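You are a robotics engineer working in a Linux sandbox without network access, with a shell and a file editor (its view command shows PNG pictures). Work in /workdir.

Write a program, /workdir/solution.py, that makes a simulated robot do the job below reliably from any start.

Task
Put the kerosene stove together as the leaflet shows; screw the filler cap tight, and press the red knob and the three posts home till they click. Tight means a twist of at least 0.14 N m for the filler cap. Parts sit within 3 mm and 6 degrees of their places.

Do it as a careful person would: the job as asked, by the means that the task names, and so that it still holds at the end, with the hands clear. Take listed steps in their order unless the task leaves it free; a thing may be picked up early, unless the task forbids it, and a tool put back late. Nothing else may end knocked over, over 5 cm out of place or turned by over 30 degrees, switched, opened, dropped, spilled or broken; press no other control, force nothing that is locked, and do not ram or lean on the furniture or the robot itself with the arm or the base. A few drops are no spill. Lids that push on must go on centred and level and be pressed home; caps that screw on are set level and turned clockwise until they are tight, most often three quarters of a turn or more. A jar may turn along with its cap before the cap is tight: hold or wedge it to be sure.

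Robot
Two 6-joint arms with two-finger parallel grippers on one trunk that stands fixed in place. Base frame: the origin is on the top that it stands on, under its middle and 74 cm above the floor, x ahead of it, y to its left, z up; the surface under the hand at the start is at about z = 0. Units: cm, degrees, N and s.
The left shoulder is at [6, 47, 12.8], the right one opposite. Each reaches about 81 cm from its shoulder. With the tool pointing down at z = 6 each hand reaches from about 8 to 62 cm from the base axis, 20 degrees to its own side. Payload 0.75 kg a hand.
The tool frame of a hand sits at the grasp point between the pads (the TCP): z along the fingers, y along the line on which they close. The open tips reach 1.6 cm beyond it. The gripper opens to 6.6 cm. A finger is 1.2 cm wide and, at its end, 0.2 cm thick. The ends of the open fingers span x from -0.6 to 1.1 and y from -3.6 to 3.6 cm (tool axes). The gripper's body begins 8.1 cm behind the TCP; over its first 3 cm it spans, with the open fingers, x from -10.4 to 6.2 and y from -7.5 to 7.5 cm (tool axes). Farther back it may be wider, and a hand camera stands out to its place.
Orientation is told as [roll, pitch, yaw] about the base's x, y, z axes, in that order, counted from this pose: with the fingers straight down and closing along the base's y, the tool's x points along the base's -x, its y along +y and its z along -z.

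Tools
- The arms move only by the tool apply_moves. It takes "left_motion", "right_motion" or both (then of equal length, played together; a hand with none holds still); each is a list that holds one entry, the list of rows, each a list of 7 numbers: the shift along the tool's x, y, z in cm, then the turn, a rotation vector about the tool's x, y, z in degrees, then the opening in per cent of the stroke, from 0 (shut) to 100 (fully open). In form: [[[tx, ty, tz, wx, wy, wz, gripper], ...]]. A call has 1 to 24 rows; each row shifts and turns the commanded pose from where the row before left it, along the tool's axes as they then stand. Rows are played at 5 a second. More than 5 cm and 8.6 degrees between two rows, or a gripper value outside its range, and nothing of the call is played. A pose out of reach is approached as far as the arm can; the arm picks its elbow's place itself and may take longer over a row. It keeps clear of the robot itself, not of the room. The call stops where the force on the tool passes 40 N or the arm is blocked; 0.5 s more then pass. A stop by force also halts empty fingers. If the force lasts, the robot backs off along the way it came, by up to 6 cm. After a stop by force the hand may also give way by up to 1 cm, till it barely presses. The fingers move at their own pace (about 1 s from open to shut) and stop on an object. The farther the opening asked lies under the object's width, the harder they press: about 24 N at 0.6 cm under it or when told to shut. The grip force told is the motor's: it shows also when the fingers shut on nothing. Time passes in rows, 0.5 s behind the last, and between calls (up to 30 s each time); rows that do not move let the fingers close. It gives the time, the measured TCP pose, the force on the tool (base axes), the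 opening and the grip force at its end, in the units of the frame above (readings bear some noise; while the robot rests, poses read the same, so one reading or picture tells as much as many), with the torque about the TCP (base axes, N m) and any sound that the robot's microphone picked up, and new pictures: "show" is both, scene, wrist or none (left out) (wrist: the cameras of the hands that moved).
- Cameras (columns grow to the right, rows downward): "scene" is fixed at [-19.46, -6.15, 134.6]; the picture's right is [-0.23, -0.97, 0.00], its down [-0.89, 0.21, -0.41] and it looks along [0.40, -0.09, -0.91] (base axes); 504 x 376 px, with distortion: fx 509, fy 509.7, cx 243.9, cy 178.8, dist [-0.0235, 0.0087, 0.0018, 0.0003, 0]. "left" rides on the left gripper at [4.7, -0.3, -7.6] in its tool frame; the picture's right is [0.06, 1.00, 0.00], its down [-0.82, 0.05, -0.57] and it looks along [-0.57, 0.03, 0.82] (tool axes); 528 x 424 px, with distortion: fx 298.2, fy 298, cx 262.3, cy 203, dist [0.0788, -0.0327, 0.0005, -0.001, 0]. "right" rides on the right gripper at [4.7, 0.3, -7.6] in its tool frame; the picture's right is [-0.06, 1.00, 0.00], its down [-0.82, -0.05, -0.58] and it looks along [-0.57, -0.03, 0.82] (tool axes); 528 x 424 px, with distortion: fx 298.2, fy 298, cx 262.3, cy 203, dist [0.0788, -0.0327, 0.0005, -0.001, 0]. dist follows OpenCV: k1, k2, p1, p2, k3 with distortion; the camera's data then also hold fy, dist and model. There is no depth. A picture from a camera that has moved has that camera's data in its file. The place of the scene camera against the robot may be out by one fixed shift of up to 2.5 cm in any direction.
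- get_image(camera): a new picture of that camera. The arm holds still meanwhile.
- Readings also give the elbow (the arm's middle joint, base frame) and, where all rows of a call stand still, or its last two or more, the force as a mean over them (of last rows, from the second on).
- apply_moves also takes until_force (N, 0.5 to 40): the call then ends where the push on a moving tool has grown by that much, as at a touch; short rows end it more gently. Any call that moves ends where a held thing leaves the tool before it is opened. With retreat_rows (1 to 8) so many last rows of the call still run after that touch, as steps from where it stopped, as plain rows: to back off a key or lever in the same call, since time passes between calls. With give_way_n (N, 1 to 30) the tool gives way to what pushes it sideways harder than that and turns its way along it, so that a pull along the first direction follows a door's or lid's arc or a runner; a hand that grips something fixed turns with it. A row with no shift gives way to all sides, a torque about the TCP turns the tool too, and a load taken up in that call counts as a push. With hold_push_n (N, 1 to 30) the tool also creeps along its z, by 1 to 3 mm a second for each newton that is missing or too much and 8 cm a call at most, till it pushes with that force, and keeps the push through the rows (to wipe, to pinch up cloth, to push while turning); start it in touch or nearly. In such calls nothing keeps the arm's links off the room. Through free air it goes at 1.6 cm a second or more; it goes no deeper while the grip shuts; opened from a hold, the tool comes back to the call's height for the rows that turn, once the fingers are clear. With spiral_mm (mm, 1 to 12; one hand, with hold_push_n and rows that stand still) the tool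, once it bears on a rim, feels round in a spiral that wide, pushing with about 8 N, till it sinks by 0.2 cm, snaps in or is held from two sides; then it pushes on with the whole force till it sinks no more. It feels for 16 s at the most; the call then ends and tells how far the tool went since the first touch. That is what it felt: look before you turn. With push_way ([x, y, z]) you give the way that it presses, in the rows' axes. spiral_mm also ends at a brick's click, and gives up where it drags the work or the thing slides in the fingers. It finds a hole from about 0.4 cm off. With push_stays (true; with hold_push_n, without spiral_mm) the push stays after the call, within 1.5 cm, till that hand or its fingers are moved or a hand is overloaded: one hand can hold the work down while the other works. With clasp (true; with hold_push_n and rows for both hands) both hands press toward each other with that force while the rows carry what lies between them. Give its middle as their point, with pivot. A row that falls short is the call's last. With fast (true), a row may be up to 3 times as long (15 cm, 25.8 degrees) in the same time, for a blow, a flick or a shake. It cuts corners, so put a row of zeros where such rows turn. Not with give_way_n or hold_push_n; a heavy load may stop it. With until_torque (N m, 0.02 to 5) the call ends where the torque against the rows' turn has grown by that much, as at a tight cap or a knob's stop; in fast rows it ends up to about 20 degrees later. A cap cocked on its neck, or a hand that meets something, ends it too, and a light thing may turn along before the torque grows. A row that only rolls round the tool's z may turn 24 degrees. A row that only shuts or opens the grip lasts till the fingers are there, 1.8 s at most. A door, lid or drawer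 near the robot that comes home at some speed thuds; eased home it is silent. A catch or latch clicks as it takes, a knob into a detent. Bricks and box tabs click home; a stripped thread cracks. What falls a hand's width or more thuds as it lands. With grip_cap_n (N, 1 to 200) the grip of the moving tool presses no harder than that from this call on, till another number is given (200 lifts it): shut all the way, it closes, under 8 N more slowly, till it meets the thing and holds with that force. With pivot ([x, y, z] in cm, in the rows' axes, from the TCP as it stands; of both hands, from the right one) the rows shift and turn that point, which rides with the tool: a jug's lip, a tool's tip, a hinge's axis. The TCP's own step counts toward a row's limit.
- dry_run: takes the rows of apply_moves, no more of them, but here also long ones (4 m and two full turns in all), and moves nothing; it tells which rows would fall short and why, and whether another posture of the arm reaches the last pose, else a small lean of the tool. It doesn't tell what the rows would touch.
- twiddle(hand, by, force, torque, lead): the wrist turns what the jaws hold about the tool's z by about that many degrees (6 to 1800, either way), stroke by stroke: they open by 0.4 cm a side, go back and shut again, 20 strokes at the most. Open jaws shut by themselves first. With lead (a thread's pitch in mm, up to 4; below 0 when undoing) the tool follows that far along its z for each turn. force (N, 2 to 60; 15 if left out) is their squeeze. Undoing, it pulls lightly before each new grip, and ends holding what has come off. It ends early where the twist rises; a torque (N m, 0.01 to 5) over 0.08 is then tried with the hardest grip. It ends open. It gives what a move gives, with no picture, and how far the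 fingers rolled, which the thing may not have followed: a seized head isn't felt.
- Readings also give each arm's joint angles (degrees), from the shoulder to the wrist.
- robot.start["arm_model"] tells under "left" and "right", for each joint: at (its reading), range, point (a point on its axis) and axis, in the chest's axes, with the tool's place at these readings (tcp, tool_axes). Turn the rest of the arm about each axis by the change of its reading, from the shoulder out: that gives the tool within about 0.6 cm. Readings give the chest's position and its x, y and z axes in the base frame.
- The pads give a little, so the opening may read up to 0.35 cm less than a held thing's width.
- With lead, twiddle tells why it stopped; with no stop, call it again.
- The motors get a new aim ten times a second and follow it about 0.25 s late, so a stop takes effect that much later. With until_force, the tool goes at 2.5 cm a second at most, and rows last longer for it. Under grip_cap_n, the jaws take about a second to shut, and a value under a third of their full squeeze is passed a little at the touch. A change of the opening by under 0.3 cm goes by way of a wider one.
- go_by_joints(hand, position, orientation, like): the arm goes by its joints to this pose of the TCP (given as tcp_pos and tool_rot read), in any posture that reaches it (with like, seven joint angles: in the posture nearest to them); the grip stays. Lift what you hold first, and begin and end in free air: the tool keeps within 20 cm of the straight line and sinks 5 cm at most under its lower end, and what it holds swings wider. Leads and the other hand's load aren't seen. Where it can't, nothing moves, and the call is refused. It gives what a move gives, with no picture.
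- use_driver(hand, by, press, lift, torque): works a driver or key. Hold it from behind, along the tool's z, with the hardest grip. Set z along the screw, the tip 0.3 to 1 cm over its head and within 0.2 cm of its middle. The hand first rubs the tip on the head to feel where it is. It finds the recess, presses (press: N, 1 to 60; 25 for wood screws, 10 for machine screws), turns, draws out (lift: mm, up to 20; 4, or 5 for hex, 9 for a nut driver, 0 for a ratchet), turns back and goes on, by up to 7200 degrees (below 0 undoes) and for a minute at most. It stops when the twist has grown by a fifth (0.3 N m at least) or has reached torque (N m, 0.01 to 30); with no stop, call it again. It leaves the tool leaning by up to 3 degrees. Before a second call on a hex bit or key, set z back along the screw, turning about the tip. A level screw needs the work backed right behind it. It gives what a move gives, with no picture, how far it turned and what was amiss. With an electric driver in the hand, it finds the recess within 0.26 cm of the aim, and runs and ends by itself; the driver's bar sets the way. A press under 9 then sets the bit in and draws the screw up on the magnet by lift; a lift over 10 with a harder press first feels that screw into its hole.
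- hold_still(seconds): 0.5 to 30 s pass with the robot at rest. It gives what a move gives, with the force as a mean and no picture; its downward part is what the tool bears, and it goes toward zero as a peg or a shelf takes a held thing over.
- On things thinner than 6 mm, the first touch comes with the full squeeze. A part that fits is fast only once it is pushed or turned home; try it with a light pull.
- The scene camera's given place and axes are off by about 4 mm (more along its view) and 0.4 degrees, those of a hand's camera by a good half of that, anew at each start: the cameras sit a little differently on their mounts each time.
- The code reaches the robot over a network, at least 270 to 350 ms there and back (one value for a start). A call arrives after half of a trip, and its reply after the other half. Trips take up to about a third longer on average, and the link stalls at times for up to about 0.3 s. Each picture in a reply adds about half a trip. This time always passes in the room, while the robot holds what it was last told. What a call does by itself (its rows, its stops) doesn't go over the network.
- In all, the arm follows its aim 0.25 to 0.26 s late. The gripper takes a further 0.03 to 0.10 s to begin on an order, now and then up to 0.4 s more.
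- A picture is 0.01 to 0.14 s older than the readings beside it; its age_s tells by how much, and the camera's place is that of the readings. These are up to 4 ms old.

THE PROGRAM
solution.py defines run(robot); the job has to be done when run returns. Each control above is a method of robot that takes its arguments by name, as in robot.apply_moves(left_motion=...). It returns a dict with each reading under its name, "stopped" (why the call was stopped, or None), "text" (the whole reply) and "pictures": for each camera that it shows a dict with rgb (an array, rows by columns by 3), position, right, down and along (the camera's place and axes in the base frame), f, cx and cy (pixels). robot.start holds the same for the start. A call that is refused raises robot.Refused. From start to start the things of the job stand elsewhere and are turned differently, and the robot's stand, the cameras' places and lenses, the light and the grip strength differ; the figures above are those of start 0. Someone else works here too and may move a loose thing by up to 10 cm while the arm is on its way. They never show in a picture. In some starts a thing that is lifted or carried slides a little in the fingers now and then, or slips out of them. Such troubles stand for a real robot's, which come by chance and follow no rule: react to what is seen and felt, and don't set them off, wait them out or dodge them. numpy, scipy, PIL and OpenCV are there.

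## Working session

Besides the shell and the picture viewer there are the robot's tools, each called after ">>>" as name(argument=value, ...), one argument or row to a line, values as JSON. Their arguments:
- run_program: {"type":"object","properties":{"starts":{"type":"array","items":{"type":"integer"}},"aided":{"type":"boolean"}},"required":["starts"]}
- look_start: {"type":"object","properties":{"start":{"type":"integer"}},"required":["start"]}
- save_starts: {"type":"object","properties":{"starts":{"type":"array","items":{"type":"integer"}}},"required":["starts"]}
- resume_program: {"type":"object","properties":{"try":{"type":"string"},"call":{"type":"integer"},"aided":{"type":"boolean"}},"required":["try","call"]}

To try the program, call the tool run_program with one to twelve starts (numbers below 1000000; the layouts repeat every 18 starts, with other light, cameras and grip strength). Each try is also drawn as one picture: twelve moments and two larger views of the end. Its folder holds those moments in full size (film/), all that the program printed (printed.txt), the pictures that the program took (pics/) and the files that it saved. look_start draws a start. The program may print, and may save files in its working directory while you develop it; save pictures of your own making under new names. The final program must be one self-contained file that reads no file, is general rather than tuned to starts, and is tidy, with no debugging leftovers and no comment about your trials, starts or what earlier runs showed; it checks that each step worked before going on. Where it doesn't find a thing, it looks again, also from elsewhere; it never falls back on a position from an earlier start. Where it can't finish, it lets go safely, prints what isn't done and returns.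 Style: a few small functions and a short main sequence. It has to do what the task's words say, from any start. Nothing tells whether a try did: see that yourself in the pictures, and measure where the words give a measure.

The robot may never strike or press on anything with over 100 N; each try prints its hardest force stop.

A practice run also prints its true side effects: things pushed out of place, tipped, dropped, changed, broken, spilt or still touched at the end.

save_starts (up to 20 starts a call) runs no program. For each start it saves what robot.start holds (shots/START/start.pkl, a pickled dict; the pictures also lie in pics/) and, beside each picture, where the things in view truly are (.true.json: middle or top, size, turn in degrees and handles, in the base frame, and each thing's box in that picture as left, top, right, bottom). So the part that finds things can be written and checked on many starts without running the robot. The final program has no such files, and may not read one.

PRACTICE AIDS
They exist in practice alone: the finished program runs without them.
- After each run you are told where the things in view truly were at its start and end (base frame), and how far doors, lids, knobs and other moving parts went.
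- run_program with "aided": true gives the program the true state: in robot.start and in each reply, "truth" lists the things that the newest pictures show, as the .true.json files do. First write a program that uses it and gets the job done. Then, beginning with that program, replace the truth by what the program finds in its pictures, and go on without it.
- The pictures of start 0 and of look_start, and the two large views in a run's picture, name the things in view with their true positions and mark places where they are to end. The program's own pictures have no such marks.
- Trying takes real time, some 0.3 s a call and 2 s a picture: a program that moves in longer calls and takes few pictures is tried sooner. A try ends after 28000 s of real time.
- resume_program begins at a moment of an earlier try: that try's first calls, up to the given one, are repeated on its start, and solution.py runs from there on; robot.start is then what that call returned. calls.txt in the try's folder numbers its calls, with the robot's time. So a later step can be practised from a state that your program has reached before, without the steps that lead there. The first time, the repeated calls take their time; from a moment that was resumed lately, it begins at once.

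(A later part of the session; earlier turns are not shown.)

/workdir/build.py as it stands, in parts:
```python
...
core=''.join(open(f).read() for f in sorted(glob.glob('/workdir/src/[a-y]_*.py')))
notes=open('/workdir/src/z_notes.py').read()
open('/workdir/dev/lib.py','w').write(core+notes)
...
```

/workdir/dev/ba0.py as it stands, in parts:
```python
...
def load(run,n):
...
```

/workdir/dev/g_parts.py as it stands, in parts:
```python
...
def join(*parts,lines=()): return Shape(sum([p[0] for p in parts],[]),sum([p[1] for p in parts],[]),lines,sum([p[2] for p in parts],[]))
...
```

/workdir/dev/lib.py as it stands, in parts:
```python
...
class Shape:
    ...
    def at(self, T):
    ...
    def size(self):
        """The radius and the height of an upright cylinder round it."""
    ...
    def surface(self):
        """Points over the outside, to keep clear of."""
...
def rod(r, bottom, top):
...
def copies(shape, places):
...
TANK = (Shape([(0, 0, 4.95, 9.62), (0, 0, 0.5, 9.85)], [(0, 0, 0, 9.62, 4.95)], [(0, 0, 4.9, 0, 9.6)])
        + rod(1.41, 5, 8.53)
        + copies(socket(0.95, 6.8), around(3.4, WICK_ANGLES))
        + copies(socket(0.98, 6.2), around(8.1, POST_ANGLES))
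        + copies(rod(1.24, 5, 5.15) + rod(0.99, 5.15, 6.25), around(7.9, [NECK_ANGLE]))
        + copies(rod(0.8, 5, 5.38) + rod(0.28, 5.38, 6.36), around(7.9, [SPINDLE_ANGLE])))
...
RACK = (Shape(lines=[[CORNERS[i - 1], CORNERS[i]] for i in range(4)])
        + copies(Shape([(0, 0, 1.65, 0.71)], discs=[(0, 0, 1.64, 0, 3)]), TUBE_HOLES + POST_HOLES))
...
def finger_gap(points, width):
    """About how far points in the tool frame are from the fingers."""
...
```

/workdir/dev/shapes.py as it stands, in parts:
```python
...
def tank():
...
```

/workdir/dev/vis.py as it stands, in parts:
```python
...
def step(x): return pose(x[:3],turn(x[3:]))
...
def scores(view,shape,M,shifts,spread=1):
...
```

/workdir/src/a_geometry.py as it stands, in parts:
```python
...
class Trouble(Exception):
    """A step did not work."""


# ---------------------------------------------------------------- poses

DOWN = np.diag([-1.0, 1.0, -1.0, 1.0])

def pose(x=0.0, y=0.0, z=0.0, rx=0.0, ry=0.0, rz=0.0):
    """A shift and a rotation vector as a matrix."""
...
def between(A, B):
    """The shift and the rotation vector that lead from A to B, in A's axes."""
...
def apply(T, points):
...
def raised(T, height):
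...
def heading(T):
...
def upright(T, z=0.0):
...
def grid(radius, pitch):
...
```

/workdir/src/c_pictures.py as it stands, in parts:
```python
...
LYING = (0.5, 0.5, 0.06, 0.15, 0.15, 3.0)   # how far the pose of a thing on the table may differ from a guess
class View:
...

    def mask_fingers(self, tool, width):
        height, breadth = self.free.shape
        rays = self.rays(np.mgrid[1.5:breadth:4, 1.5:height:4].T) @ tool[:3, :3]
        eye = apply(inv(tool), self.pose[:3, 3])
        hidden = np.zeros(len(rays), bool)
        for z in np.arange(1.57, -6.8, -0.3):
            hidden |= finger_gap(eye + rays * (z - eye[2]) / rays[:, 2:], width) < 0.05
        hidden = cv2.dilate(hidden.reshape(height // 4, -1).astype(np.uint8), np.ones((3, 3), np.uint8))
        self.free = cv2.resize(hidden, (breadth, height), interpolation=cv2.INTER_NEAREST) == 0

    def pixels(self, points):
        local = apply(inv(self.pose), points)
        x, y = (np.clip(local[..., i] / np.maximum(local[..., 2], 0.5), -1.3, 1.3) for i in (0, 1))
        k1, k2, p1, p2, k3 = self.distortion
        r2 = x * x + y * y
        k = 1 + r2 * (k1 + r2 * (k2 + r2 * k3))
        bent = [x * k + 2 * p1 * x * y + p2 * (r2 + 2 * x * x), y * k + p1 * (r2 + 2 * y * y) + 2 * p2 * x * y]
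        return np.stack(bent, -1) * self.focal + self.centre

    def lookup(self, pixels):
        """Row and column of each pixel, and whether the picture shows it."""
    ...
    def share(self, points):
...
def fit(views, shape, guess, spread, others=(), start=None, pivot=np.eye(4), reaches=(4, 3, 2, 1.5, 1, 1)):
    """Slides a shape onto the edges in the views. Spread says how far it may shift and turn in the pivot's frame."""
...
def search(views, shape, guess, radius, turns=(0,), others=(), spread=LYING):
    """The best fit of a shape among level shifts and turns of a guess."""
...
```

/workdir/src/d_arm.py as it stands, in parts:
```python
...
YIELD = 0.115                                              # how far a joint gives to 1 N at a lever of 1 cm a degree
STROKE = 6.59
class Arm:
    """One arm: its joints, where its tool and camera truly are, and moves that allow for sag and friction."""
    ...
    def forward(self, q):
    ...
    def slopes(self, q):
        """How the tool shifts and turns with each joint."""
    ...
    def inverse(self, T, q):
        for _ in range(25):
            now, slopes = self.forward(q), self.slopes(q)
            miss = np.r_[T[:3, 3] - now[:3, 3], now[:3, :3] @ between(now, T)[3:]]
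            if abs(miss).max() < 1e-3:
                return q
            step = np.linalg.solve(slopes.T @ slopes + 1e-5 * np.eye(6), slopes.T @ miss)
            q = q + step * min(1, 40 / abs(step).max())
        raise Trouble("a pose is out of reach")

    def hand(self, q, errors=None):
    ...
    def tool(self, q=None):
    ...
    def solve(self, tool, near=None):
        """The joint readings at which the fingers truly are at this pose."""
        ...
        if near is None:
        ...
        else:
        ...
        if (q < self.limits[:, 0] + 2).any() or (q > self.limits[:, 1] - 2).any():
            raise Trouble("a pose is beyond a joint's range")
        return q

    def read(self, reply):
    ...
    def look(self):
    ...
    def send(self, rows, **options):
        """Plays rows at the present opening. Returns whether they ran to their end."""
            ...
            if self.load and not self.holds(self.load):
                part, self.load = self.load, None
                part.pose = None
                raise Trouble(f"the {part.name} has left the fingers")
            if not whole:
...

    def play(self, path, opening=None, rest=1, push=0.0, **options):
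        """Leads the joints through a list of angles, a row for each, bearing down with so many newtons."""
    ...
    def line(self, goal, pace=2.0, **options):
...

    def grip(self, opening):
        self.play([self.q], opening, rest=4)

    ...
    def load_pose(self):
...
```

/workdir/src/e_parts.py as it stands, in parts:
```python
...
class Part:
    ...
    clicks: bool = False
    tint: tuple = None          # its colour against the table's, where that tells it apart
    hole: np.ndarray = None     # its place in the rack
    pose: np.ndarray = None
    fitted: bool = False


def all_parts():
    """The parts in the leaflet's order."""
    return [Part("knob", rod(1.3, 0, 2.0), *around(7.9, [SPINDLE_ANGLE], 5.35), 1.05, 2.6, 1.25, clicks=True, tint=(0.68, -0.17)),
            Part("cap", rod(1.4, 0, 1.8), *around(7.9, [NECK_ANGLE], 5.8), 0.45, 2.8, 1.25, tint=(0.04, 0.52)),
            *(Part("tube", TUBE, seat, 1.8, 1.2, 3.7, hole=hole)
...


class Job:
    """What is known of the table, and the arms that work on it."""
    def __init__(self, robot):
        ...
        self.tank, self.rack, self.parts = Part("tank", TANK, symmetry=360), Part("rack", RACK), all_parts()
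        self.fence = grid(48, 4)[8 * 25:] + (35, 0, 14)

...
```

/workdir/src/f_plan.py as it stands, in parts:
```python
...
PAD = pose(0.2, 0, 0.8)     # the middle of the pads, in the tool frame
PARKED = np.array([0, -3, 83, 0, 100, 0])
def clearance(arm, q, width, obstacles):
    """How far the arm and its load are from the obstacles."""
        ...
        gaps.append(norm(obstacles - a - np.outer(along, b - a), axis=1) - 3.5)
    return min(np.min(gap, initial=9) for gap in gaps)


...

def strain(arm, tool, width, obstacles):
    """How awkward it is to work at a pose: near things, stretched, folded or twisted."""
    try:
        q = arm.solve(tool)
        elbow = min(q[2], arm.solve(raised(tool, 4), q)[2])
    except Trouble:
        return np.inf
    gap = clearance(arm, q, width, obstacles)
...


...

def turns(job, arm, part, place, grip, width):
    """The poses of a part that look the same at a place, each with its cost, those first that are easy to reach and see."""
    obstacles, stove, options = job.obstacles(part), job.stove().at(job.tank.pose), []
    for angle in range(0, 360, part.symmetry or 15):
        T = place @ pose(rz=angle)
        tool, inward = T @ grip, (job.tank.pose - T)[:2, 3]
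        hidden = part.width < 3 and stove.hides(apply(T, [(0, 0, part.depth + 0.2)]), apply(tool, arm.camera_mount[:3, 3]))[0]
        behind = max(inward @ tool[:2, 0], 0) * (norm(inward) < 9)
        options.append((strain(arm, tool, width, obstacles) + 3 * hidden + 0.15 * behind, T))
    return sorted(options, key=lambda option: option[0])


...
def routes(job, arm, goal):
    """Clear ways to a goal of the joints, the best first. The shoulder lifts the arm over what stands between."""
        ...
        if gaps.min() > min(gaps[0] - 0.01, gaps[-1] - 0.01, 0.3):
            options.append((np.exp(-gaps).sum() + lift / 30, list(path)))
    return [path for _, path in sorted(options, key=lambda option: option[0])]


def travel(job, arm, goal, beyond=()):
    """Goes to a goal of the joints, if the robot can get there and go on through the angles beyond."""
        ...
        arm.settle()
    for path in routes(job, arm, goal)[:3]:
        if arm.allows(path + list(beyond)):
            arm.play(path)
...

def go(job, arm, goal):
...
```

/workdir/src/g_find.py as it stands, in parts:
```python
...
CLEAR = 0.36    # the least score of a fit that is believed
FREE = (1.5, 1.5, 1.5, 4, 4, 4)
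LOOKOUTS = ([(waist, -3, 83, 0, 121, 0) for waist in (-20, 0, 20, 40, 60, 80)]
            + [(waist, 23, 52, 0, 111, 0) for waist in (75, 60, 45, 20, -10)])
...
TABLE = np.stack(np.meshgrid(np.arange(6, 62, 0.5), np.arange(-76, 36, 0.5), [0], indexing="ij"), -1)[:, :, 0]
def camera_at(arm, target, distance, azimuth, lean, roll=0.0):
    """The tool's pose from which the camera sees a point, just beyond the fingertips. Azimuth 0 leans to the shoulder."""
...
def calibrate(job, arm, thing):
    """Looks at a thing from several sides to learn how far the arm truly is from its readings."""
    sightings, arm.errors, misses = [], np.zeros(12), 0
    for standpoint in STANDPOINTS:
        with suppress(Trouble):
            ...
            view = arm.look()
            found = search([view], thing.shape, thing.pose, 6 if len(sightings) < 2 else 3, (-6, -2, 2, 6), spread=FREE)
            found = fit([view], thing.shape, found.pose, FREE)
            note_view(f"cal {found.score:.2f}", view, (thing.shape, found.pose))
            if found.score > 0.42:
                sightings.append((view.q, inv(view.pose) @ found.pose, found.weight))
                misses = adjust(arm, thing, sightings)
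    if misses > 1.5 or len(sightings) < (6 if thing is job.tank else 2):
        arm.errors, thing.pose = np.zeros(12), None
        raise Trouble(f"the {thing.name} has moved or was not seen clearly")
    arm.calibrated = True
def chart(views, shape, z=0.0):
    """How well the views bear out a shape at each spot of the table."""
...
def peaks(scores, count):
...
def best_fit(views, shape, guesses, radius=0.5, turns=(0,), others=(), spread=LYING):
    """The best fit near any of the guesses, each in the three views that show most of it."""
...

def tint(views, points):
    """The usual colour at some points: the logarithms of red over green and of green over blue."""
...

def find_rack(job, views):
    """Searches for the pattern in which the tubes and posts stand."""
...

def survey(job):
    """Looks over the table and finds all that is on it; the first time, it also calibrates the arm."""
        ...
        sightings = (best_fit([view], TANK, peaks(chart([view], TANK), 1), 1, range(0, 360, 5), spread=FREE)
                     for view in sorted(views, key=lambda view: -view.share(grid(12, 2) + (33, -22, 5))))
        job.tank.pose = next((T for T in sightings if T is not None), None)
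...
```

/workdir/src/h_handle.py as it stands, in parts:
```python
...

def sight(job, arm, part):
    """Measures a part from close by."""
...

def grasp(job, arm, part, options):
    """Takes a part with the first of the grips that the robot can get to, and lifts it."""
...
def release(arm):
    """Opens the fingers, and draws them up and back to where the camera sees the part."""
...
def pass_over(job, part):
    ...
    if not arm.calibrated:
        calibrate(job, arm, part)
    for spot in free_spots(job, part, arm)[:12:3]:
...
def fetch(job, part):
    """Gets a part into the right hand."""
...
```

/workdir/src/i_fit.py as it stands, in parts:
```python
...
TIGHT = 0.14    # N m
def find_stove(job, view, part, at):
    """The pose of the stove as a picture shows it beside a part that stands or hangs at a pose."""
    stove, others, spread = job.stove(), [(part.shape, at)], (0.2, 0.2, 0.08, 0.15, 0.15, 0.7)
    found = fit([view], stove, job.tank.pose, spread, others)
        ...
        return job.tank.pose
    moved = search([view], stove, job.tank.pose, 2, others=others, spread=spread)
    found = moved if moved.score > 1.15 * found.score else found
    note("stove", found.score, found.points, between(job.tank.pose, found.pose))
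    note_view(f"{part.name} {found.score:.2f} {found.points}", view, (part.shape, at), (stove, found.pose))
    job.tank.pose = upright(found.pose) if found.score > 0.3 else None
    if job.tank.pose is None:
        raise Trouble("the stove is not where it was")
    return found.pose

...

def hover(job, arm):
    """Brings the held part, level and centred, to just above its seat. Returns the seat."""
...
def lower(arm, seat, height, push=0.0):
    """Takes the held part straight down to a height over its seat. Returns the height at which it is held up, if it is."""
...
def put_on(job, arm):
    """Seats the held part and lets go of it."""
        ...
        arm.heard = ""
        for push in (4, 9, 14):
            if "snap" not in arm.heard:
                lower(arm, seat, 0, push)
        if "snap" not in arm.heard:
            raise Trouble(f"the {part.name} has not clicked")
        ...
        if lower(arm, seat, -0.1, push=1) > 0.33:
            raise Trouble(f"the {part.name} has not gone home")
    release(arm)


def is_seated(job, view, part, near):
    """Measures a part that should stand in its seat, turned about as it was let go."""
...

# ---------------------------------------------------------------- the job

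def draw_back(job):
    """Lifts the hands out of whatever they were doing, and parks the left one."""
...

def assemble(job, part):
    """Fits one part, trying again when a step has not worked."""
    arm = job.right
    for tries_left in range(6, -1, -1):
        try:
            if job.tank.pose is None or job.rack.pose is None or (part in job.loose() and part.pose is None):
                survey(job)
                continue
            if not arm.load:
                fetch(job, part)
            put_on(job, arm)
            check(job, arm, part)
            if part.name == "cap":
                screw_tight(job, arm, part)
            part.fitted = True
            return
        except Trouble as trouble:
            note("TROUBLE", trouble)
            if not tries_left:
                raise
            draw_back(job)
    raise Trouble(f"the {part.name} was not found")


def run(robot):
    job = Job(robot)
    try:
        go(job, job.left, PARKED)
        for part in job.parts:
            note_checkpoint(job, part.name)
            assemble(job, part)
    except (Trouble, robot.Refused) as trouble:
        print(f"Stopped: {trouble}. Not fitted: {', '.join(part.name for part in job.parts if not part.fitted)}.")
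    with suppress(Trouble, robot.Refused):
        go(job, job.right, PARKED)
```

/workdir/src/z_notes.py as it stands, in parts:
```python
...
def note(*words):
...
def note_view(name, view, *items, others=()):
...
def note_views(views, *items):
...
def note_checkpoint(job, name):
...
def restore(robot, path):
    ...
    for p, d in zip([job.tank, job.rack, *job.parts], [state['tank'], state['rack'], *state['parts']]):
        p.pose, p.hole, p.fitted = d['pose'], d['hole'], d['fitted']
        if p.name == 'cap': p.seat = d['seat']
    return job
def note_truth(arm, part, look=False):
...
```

View /workdir/v/a.png

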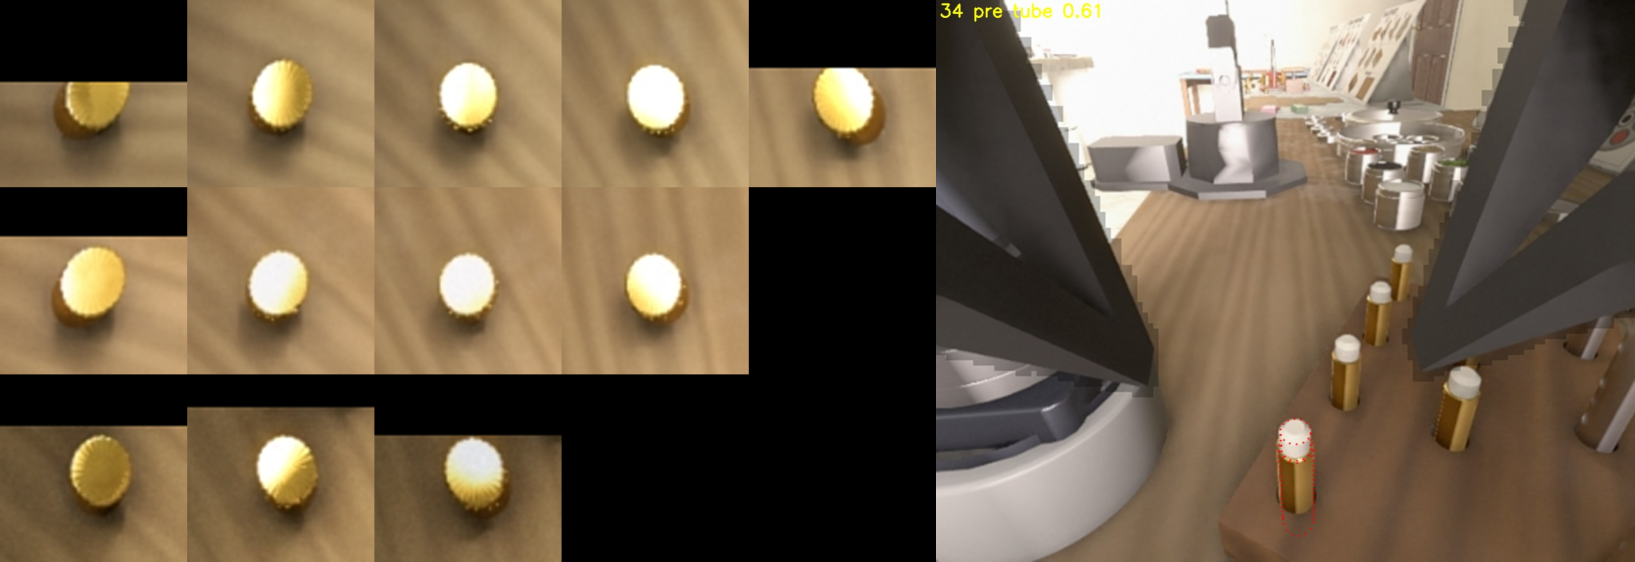

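```bash
cd /workdir && cp -r src /tmp/src_012 && python3 - <<'EOF'
def edit(p, *pairs):
    s=open(p).read()
    for a,b in pairs:
        if isinstance(a,tuple):
            i=s.index(a[0]); j=s.index(a[1],i) if a[1] else len(s); s=s[:i]+b+s[j:]
        else:
            assert s.count(a)==1,(p,a,s.count(a)); s=s.replace(a,b)
    open(p,'w').write(s)
open('dev/edit.py','w').write('''def edit(p, *pairs):
    p='/workdir/src/'+p; s=open(p).read()
    for a,b in pairs:
        if isinstance(a,tuple):
            i=s.index(a[0]); j=s.index(a[1],i) if a[1] else len(s); s=s[:i]+b+s[j:]
        else:
            assert s.count(a)==1,(p,a,s.count(a)); s=s.replace(a,b)
    open(p,'w').write(s)
''')

edit('src/c_pictures.py',
(('    def mask_fingers','    def pixels'),'''    def mask(self, hides):
        """Leaves out the pixels whose rays, from the camera on, a function calls hidden."""
        height, breadth = self.free.shape
        hidden = hides(self.pose[:3, 3], self.rays(np.mgrid[1.5:breadth:4, 1.5:height:4].T))
        hidden = cv2.dilate(hidden.reshape(height // 4, -1).astype(np.uint8), np.ones((3, 3), np.uint8))
        self.free &= cv2.resize(hidden, (breadth, height), interpolation=cv2.INTER_NEAREST) == 0

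    def mask_fingers(self, tool, width):
        def hides(eye, rays):
            eye, rays = apply(inv(tool), eye), rays @ tool[:3, :3]
            return np.any([finger_gap(eye + rays * (z - eye[2]) / rays[:, 2:], width) < 0.05 for z in np.arange(1.57, -6.8, -0.3)], 0)
        self.mask(hides)

    def mask_shape(self, shape, T):
        self.mask(lambda eye, rays: shape.hides(apply(inv(T), eye + 40 * rays), apply(inv(T), eye)))

'''))

edit('src/d_arm.py',
('''                part, self.load = self.load, None
                part.pose = None
''','''                part, self.load = self.load, None
                part.pose, part.lost = None, True
'''),
('''    def grip(self, opening):''','''    def press(self, force):
        """Shifts the command till the motors bear straight down with so many newtons."""
        excess = np.subtract(self.reply[self.side + "_force"], (0, 0, force))
        aim = self.forward(self.inverse(self.command, self.q) + YIELD * excess @ self.slopes(self.q)[:3])
        self.send([between(self.command, aim), *np.zeros((2, 6))])
        note("press", force, self.reply[self.side + "_force"], self.tool()[:3, 3])

    def grip(self, opening):'''))

edit('src/e_parts.py',
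('''    tint: tuple = None          # its colour against the table's, where that tells it apart
''',''),(', tint=(0.68, -0.17)',''),(', tint=(0.04, 0.52)',''),
('''    pose: np.ndarray = None
    fitted: bool = False
''','''    pose: np.ndarray = None     # where it was last seen
    lost: bool = True           # whether it has to be looked for
    placed: bool = False        # whether it stands on the stove
    turned: float = 0.0         # how far it has been screwed on
'''),
(('        self.fence = grid(48',None),'''        self.fence = np.zeros((0, 3))

    def stove(self, without=None):
        return sum((part.shape.at(part.seat) for part in self.parts if part.placed and part is not without), TANK)

    def full_rack(self, without=None):
        return sum((part.shape.at(part.hole) for part in self.parts if part.hole is not None and part is not without), RACK)

    def shapes(self, without=None):
        """The shape of each thing that stands on the table by itself."""
        loose = [part for part in self.parts
                 if part.hole is None and not part.placed and part not in (without, self.right.load, self.left.load)]
        return {self.tank: self.stove(without), self.rack: self.full_rack(without), **{part: part.shape for part in loose}}

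    def things(self, without=None):
        """Shape and pose of all whose place is known."""
        return [(shape, thing.pose) for thing, shape in self.shapes(without).items() if not thing.lost]

    def obstacles(self, without=None):
        body = copies(rod(9, 0, 16), [pose(*arm.points[0, :2]) for arm in (self.right, self.left)]) + rod(5, 0, 40)
        seen = [apply(thing.pose, shape.surface()) for thing, shape in self.shapes(without).items() if thing.pose is not None]
        return np.vstack([self.fence, body.surface(), *seen])

    def fence_in(self):
        """Keeps the hands over the ground that the parts take up: walls and the leaflet stand beyond it."""
        points = np.vstack([apply(T, shape.surface()) for shape, T in self.things()])
        self.far, self.side = max(self.far, points[:, 0].max() + 3), min(self.side, points[:, 1].min() - 2)
        self.fence = np.array([(self.far + 0.2 * z, y, z) for y in range(-75, 40, 4) for z in range(2, 28, 4)]
                              + [(x, self.side, z) for x in range(0, 65, 4) for z in range(2, 45, 4)])


'''),
('self.fence = np.zeros((0, 3))','self.fence, self.far, self.side = np.zeros((0, 3)), 0, 0'))

edit('src/f_plan.py',
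('def strain(arm, tool, width, obstacles):\n    """How awkward it is to work at a pose: near things, stretched, folded or twisted."""',
 'def strain(arm, tool, width, obstacles, headroom=4):\n    """How awkward it is to work at a pose and above it: near things, stretched, folded or twisted."""'),
('arm.solve(raised(tool, 4), q)','arm.solve(raised(tool, headroom), q)'),
('''    obstacles, stove, options = job.obstacles(part), job.stove().at(job.tank.pose), []
''','''    obstacles, stove, options = job.obstacles(part), job.stove().at(job.tank.pose), []
    on_stove = norm((job.tank.pose - place)[:2, 3]) < 9
'''),
('''        behind = max(inward @ tool[:2, 0], 0) * (norm(inward) < 9)
        options.append((strain(arm, tool, width, obstacles) + 3 * hidden + 0.15 * behind, T))
''','''        behind = max(inward @ tool[:2, 0], 0) * on_stove
        options.append((strain(arm, tool, width, obstacles, headroom(job, part) if on_stove else 4) + 3 * hidden + 0.15 * behind, T))
'''),
('def turns(job','''def headroom(job, part):
    """The height over its seat at which a part is brought in."""
    return max(job.stove().size()[1] + 1.5 - part.seat[2, 3], part.depth + 3)


def turns(job'''),
('''            options.append((np.exp(-gaps).sum() + lift / 30, list(path)))
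''','''            low = sum(max(20 - arm.tool(q)[2, 3], 0) for q in path) * (not arm.load)
            options.append((np.exp(-gaps).sum() + lift / 30 + low / 30, list(path)))
'''),
('''    for path in routes(job, arm, goal)[:3]:
''','''    for path in routes(job, arm, goal)[:3] if clearance(arm, goal, arm.opening, job.obstacles()) > 0 else ():
'''))

edit('src/g_find.py',
('''    sightings, arm.errors, misses = [], np.zeros(12), 0
''','''    shape, sightings, arm.errors, misses = job.shapes()[thing], [], np.zeros(12), 0
'''),
('search([view], thing.shape, thing.pose, 6 if','search([view], shape, thing.pose, 6 if'),
('fit([view], thing.shape, found.pose, FREE)','fit([view], shape, found.pose, FREE)'),
('view, (thing.shape, found.pose))','view, (shape, found.pose))'),
('found.score > 0.42:','found.score > 0.4:'),
('''(6 if thing is job.tank else 2):
        arm.errors, thing.pose = np.zeros(12), None
''','''(6 if thing is job.tank else 2):
        arm.errors, thing.lost = np.zeros(12), True
'''),
(('def tint','def find_rack'),'''def redness(views, points, percentile=50):
    """The ratio of red to green that the views show at some points."""
    colours = np.vstack([(0, 0, 0), *(view.rgb[v, u][shown] for view in views for v, u, shown in [view.lookup(view.pixels(points))])])
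    return np.percentile((colours[:, 0] + 10) / (colours[:, 1] + 10), percentile)


def find(job, views, part, shape):
    """Searches the whole table for a part, with bare wood round it, where nothing else is known to stand."""
    scores, (radius, top), wood = chart(views, shape), shape.size(), redness(views, TABLE[20:70:4, 30:170:4])
    for other, T in job.things(part) + [(rod(9, 0, 16), pose(*arm.points[0])) for arm in (job.right, job.left)]:
        scores[norm((TABLE - T[:3, 3])[..., :2], axis=2) < min(other.size()[0], 9) + 0.8 * radius] = -1
    guesses = [T for T in peaks(scores, 3 if radius > 6 else 10)
               if redness(views, apply(T, rod(radius + 2, 0, 0).surface())) > 0.9 * wood
               and (redness(views, apply(T, grid(0.6, 0.3) + (0, 0, top)), 75) > 1.45 * wood) == (part.name == "knob")]
    return best_fit(views, shape, guesses[:5], turns=range(0, part.symmetry or 1, 5), others=job.things(part))


'''),
(('def survey',None),'''def look_round(job, arm, offset):
    """Pictures of the whole table, from the lookouts shifted by some joint angles."""
    views = []
    for angles in LOOKOUTS:
        if travel(job, arm, np.add(angles, offset)):
            views.append(arm.look())
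            if arm.load:
                views[-1].mask_shape(arm.load.shape, arm.load_pose())
    return views


def calibrate_on_tank(job, arm, views):
    sightings = (best_fit([view], TANK, peaks(chart([view], TANK), 1), 1, range(0, 360, 5), spread=FREE)
                 for view in sorted(views, key=lambda view: -view.share(TABLE[::4, ::4])))
    job.tank.pose = next((T for T in sightings if T is not None), None)
    if job.tank.pose is None:
        raise Trouble("the tank was not found")
    calibrate(job, arm, job.tank)
    for view in views:
        view.pose = arm.hand(view.q) @ arm.camera_mount


def locate_all(job, views):
    """Checks each thing where it was, then searches for the others, the largest first."""
    shapes = job.shapes()
    for thing, shape in shapes.items():
        found = None if thing.pose is None else best_fit(views, shape, [thing.pose], 1.5, (-4, 0, 4))
        thing.pose, thing.lost = thing.pose if found is None else found, found is None
    for thing, shape in sorted(shapes.items(), key=lambda item: -item[1].size()[0]):
        if thing.lost:
            found = find_rack(job, views) if thing is job.rack else find(job, views, thing, shape)
            thing.pose, thing.lost = thing.pose if found is None else found, found is None
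        note("survey", thing.name, None if thing.lost else (thing.pose[:2, 3], round(heading(thing.pose))))


def survey(job):
    """Looks over the table, and again from elsewhere if a thing is missing. The first time, it calibrates the arm."""
    arm, views = job.right, []
    for offset in ((0, 0, 0, 0, 0, 0), (10, 0, 0, 0, -8, 0)):
        views += look_round(job, arm, offset)
        if not arm.calibrated:
            calibrate_on_tank(job, arm, views)
        locate_all(job, views)
        if not any(thing.lost for thing in job.shapes()):
            break
    note_views(views, *job.things())
    if not job.tank.lost:
        job.fence_in()


'''))
edit('src/g_find.py',('sorted(views, key=lambda view: -view.share(TABLE[::4, ::4])))','sorted(views, key=lambda view: -view.share(grid(12, 2) + (33, -22, 5))))'))

edit('src/h_handle.py',
(('def sight','def grasp'),'''def sight_rack(job, view):
    """Measures the rack. Its pattern repeats, so places farther off are tried too."""
    near, far = (search([view], job.full_rack(), job.rack.pose, radius, (-4, 0, 4)) for radius in (2, 10))
    found = far if far.score > 1.15 * near.score and far.points > near.points / 2 else near
    note("rack", found.score, found.points, between(job.rack.pose, found.pose), "far", far.score)
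    job.rack.lost = found.score < 0.28
    if job.rack.lost:
        raise Trouble("the rack is not where it was")
    job.rack.pose = upright(found.pose)
    return found.pose


def sight(job, arm, part):
    """Measures a part from close by."""
    view = arm.look()
    if part.hole is not None:
        rack = sight_rack(job, view)
        guess = rack @ part.hole @ pose(rz=heading(part.pose) - heading(rack))
        found = fit([view], part.shape, guess, (0.05, 0.05, 0.03, 1.5, 1.5, 0.1), [(job.full_rack(part), rack)])
    else:
        spread = LYING if part.pose[2, 3] < 1 else (0.5, 0.5, 0.3, 2, 2, 3)
        found = search([view], part.shape, part.pose, 2.5, (-8, -4, 0, 4, 8) if part.symmetry else (0,), job.things(part), spread)
    note("found", found.score, found.points, between(part.pose, found.pose))
    note_view(f"pre {part.name} {found.score:.2f}", view, (part.shape, found.pose), *job.things(part)[:2])
    moved, part.pose, part.lost = norm((found.pose - part.pose)[:3, 3]), found.pose, found.score < CLEAR
    if part.lost or moved > 2:
        raise Trouble(f"the {part.name} is not where it was")


'''),
('calibrate(job, arm, part)','calibrate(job, arm, job.rack)'))

edit('src/i_fit.py',
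('stove, others, spread = job.stove(), [(part.shape, at)]','stove, others, spread = job.stove(part), [(part.shape, at)]'),
('''    moved = search([view], stove, job.tank.pose, 2, others=others, spread=spread)
''','''    moved = search([view], stove, job.tank.pose, 2, (0,) if found.score > 0.4 else (-6, -3, 0, 3, 6), others, spread)
'''),
('''    job.tank.pose = upright(found.pose) if found.score > 0.3 else None
    if job.tank.pose is None:
        raise Trouble("the stove is not where it was")
''','''    job.tank.lost = found.score < 0.3
    if job.tank.lost:
        raise Trouble("the stove is not where it was")
    job.tank.pose = upright(found.pose)
'''),
(('def hover','    for gap in'),'''def bring_over(job, arm):
    """Carries the held part over the stove. Returns its seat in the tank's frame, turned as it will go on."""
    part = arm.load
    for cost, seat in turns(job, arm, part, job.tank.pose @ part.seat, inv(arm.held), part.width + 0.7)[:6]:
        local, above = inv(job.tank.pose) @ seat, pose(z=headroom(job, part))
        with suppress(OutOfReach):
            if part.name == "plate" and travel(job, arm, arm.solve(raised(above @ seat, 4) @ inv(arm.held) @ pose(9))):
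                find_stove(job, arm.look(), part, arm.load_pose())
            if cost < np.inf and travel(job, arm, arm.solve(above @ job.tank.pose @ local @ inv(arm.held))):
                return local
    raise Trouble(f"the {part.name} cannot be brought to its seat")


def hover(job, arm):
    """Brings the held part, level and centred, to just above its seat. Returns the seat."""
    part, local = arm.load, bring_over(job, arm)
'''),
('''        for push in (4, 9, 14):
            if "snap" not in arm.heard:
                lower(arm, seat, 0, push)
''','''        lower(arm, seat, 0, push=4)
        for force in range(8, 27, 3):
            if "snap" not in arm.heard:
                arm.press(force)
'''),
('''            raise Trouble(f"the {part.name} has not gone home")
    release(arm)
''','''            raise Trouble(f"the {part.name} has not gone home")
    part.seat, part.placed = inv(job.tank.pose) @ upright(seat, part.seat[2, 3]), True
    release(arm)
'''),
(('def is_seated','# ---------------------------------------------------------------- the job'),'''def is_seated(job, view, part):
    """Measures a part that should stand in its seat."""
    stove = find_stove(job, view, part, job.tank.pose @ part.seat)
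    seat = stove @ part.seat
    found = fit([view], part.shape, seat, (0.15, 0.15, 0.3, 2, 2, 2), [(job.stove(part), stove)], reaches=(8, 6, 4, 3, 2, 1, 1))
    miss = between(seat, found.pose)
    note("check", found.score, found.points, miss)
    note_view(f"check {found.score:.2f}", view, (part.shape, found.pose), (job.stove(part), stove))
    part.pose, part.lost = found.pose, found.score < 0.3
    return not part.lost and norm(miss[:2]) < 0.25 and miss[2] < 0.35 and norm(miss[3:5]) < 3


def check(job, arm, part):
    """Looks whether a part stands in its seat, from other sides too if it doesn't seem to."""
    for azimuth in (None, -45, 45):
        if azimuth:
            with suppress(Trouble):
                go(job, arm, arm.solve(camera_at(arm, apply(job.tank.pose @ part.seat, (0, 0, part.level)), 18, azimuth, 10)))
        if is_seated(job, arm.look(), part):
            note_truth(arm, part)
            return
    note_truth(arm, part)
    part.placed = False
    raise Trouble(f"the {part.name} does not sit in its place")


def cap_grip(job, arm, cap, wrist, height=0.0):
    """The joint angles at which the fingers are round the cap, with the wrist turned about so far."""
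    middle = apply(job.tank.pose @ cap.seat, (0, 0, cap.level - min(cap.turned / 2000, 0.4) + height))
    x, y = middle[:2] - arm.points[0, :2]
    return arm.solve(pose(*middle, rz=np.degrees(np.arctan2(y, x)) - wrist) @ DOWN @ inv(PAD))


def sweep(job, arm, cap, start, end, height=0.0, push=0.0):
    """Turns the fingers about the cap's axis. Returns the torque against a clockwise turn at the end."""
    arm.play([cap_grip(job, arm, cap, wrist, height) for wrist in np.linspace(start, end, abs(end - start) // 8 + 2)[1:]], rest=2, push=push)
    note("twist", end, arm.reply["right_moment"][2], arm.reply["right_force"], arm.width, (arm.tool() - arm.tool(cap_grip(job, arm, cap, end, height)))[:3, 3])
    return arm.reply[arm.side + "_moment"][2]


def stroke(job, arm, cap, friction):
    """Grips the cap and turns it, step by step. Returns whether it has stood fast while the fingers slid round it."""
    arm.play([cap_grip(job, arm, cap, -140)], opening=0, rest=4)
    fast = []
    for wrist in range(-102, 165, 38):
        fast.append(sweep(job, arm, cap, wrist - 38, wrist, push=3) > friction + TIGHT)
        cap.turned += 38 * (not any(fast))
        if sum(fast[-3:]) == 2:
            break
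    if sum(fast[-3:]) == 2 and cap.turned < 200:
        sweep(job, arm, cap, wrist, -165)
        cap.turned, cap.placed, cap.pose = 0, False, job.tank.pose @ cap.seat
        raise Trouble("the cap has jammed")
    arm.grip(cap.width + 1.4)
    if sum(fast[-3:]) < 2:
        sweep(job, arm, cap, wrist, -140)
    return sum(fast[-3:]) == 2


def screw_tight(job, arm, cap):
    go(job, arm, cap_grip(job, arm, cap, -165, 3))
    friction = np.mean([sweep(job, arm, cap, wrist, wrist + 8, 3) for wrist in (-164, -156, -148)])
    arm.line(arm.tool(cap_grip(job, arm, cap, -140)), pace=0.8, opening=cap.width + 1.4)
    tight = any(stroke(job, arm, cap, friction) for _ in range(8))
    arm.line(raised(arm.tool(), 6), opening=STROKE)
    if not tight:
        raise Trouble("the cap has not come tight")
    cap.seat[2, 3] = 5.3
    check(job, arm, cap)


'''),
(('def assemble',None),'''def assemble(job, part):
    """Fits one part, trying again when a step has not worked."""
    arm = job.right
    for tries_left in range(6, -1, -1):
        try:
            if missing(job, part):
                survey(job)
            if missing(job, part):
                raise Trouble(f"the {missing(job, part)[0].name} was not found")
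            if not part.placed:
                if not arm.load:
                    fetch(job, part)
                put_on(job, arm)
            check(job, arm, part)
            if part.name == "cap":
                screw_tight(job, arm, part)
            return
        except Trouble as trouble:
            note("TROUBLE", trouble)
            if not tries_left:
                raise
            draw_back(job)


def run(robot):
    job = Job(robot)
    to_do = list(job.parts)
    try:
        go(job, job.left, PARKED)
        while to_do:
            note_checkpoint(job, to_do[0].name)
            assemble(job, to_do[0])
            to_do.pop(0)
    except (Trouble, robot.Refused) as trouble:
        print(f"Stopped: {trouble}. Not fitted: {', '.join(part.name for part in to_do)}.")
    with suppress(Trouble, robot.Refused):
        go(job, job.right, PARKED)
'''),
('def assemble','''def missing(job, part):
    return [thing for thing in job.shapes() if thing.lost and thing in (job.tank, job.rack, part)]


def assemble'''))
edit('src/a_geometry.py',('''    """A step did not work."""
''','''    """A step did not work."""


class OutOfReach(Trouble):
    """The arm cannot take a pose."""
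'''))
edit('src/d_arm.py',('raise Trouble("a pose is out of reach")','raise OutOfReach("a pose is out of reach")'),('raise Trouble("a pose is beyond','raise OutOfReach("a pose is beyond'))
edit('src/f_plan.py',('    except Trouble:\n        return np.inf','    except OutOfReach:\n        return np.inf'))
edit('src/z_notes.py',("""        p.pose, p.hole, p.fitted = d['pose'], d['hole'], d['fitted']
        if p.name == 'cap': p.seat = d['seat']
""","""        p.pose, p.hole, p.placed, p.seat, p.lost, p.turned = d['pose'], d['hole'], d.get('placed', d.get('fitted')), d['seat'], d.get('lost', d['pose'] is None), d.get('turned', 0)
    if 'far' not in state: job.far = job.side = 0
"""))
EOF
python3 build.py && python3 -c "import solution" && grep -n "hole\b" src/h_handle.py src/i_fit.py | head -20; cat dev/t7.py
```

```text
src/h_handle.py:23:    if part.hole is not None:
src/h_handle.py:25:        guess = rack @ part.hole @ pose(rz=heading(part.pose) - heading(rack))
src/h_handle.py:60:    part.hole = None
src/h_handle.py:131:    if part.hole is not None:
src/h_handle.py:132:        part.pose = job.rack.pose @ part.hole
src/h_handle.py:135:    if part.hole is None and norm(part.pose[:2, 3] - job.right.points[0, :2]) > 58 and not (options and options[0][0] < 7):
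import sys,pickle,time,json; sys.path.insert(0,'/workdir/dev')
import lib
from lib import *
lib.note=lambda *a:None
def layout(seed):
    class R: start=pickle.load(open(f'/workdir/shots/{seed}/start.pkl','rb'))
    job=Job(R); T=json.load(open(f'/workdir/shots/{seed}/pics/000_scene.true.json')); T=T if isinstance(T,list) else T.get('things',T)
    names={'stove tank':'tank','burner plate':'plate','heat shield':'shield','flame spreader':'spreader','pot ring':'ring'}
    for t in T:
        for p in [job.tank]+job.parts:
            if p.name==names.get(t['name'],t['name']): p.pose=pose(*t['centre'][:2],rz=t['yaw']+90)
    po=[t for t in T if t['name']=='steel post']
    job.rack.pose=pose(*np.mean([t['centre'][:2] for t in po],0),rz=po[0]['yaw']-90)@pose(-5)
    job.fence_in(); return job
if __name__=='__main__':
  for seed in map(int,sys.argv[1:]):
    job=layout(seed); p=[p for p in job.parts if p.name=='narrow sleeve'][0]
    for x in job.parts[:job.parts.index(p)]: x.fitted=True; x.hole=None
    ob=job.obstacles(p); out=[]
    for lean in (16,24,32,40,48,56,64):
        g=pose(z=p.level)@pose(ry=-lean)@DOWN@inv(PAD)
        out.append('%d: %.1f/%.1f/%.1f'%(lean,best_turn(job.right,p,p.pose,g,6.59,ob)[0],best_turn(job.right,p,job.tank.pose@p.seat,g,5.5,ob)[0],best_turn(job.left,p,p.pose,g,6.59,ob)[0]))
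    print(seed,p.pose[:2,3],round(norm(p.pose[:2,3]-(6,-47))),' '.join(out))
```

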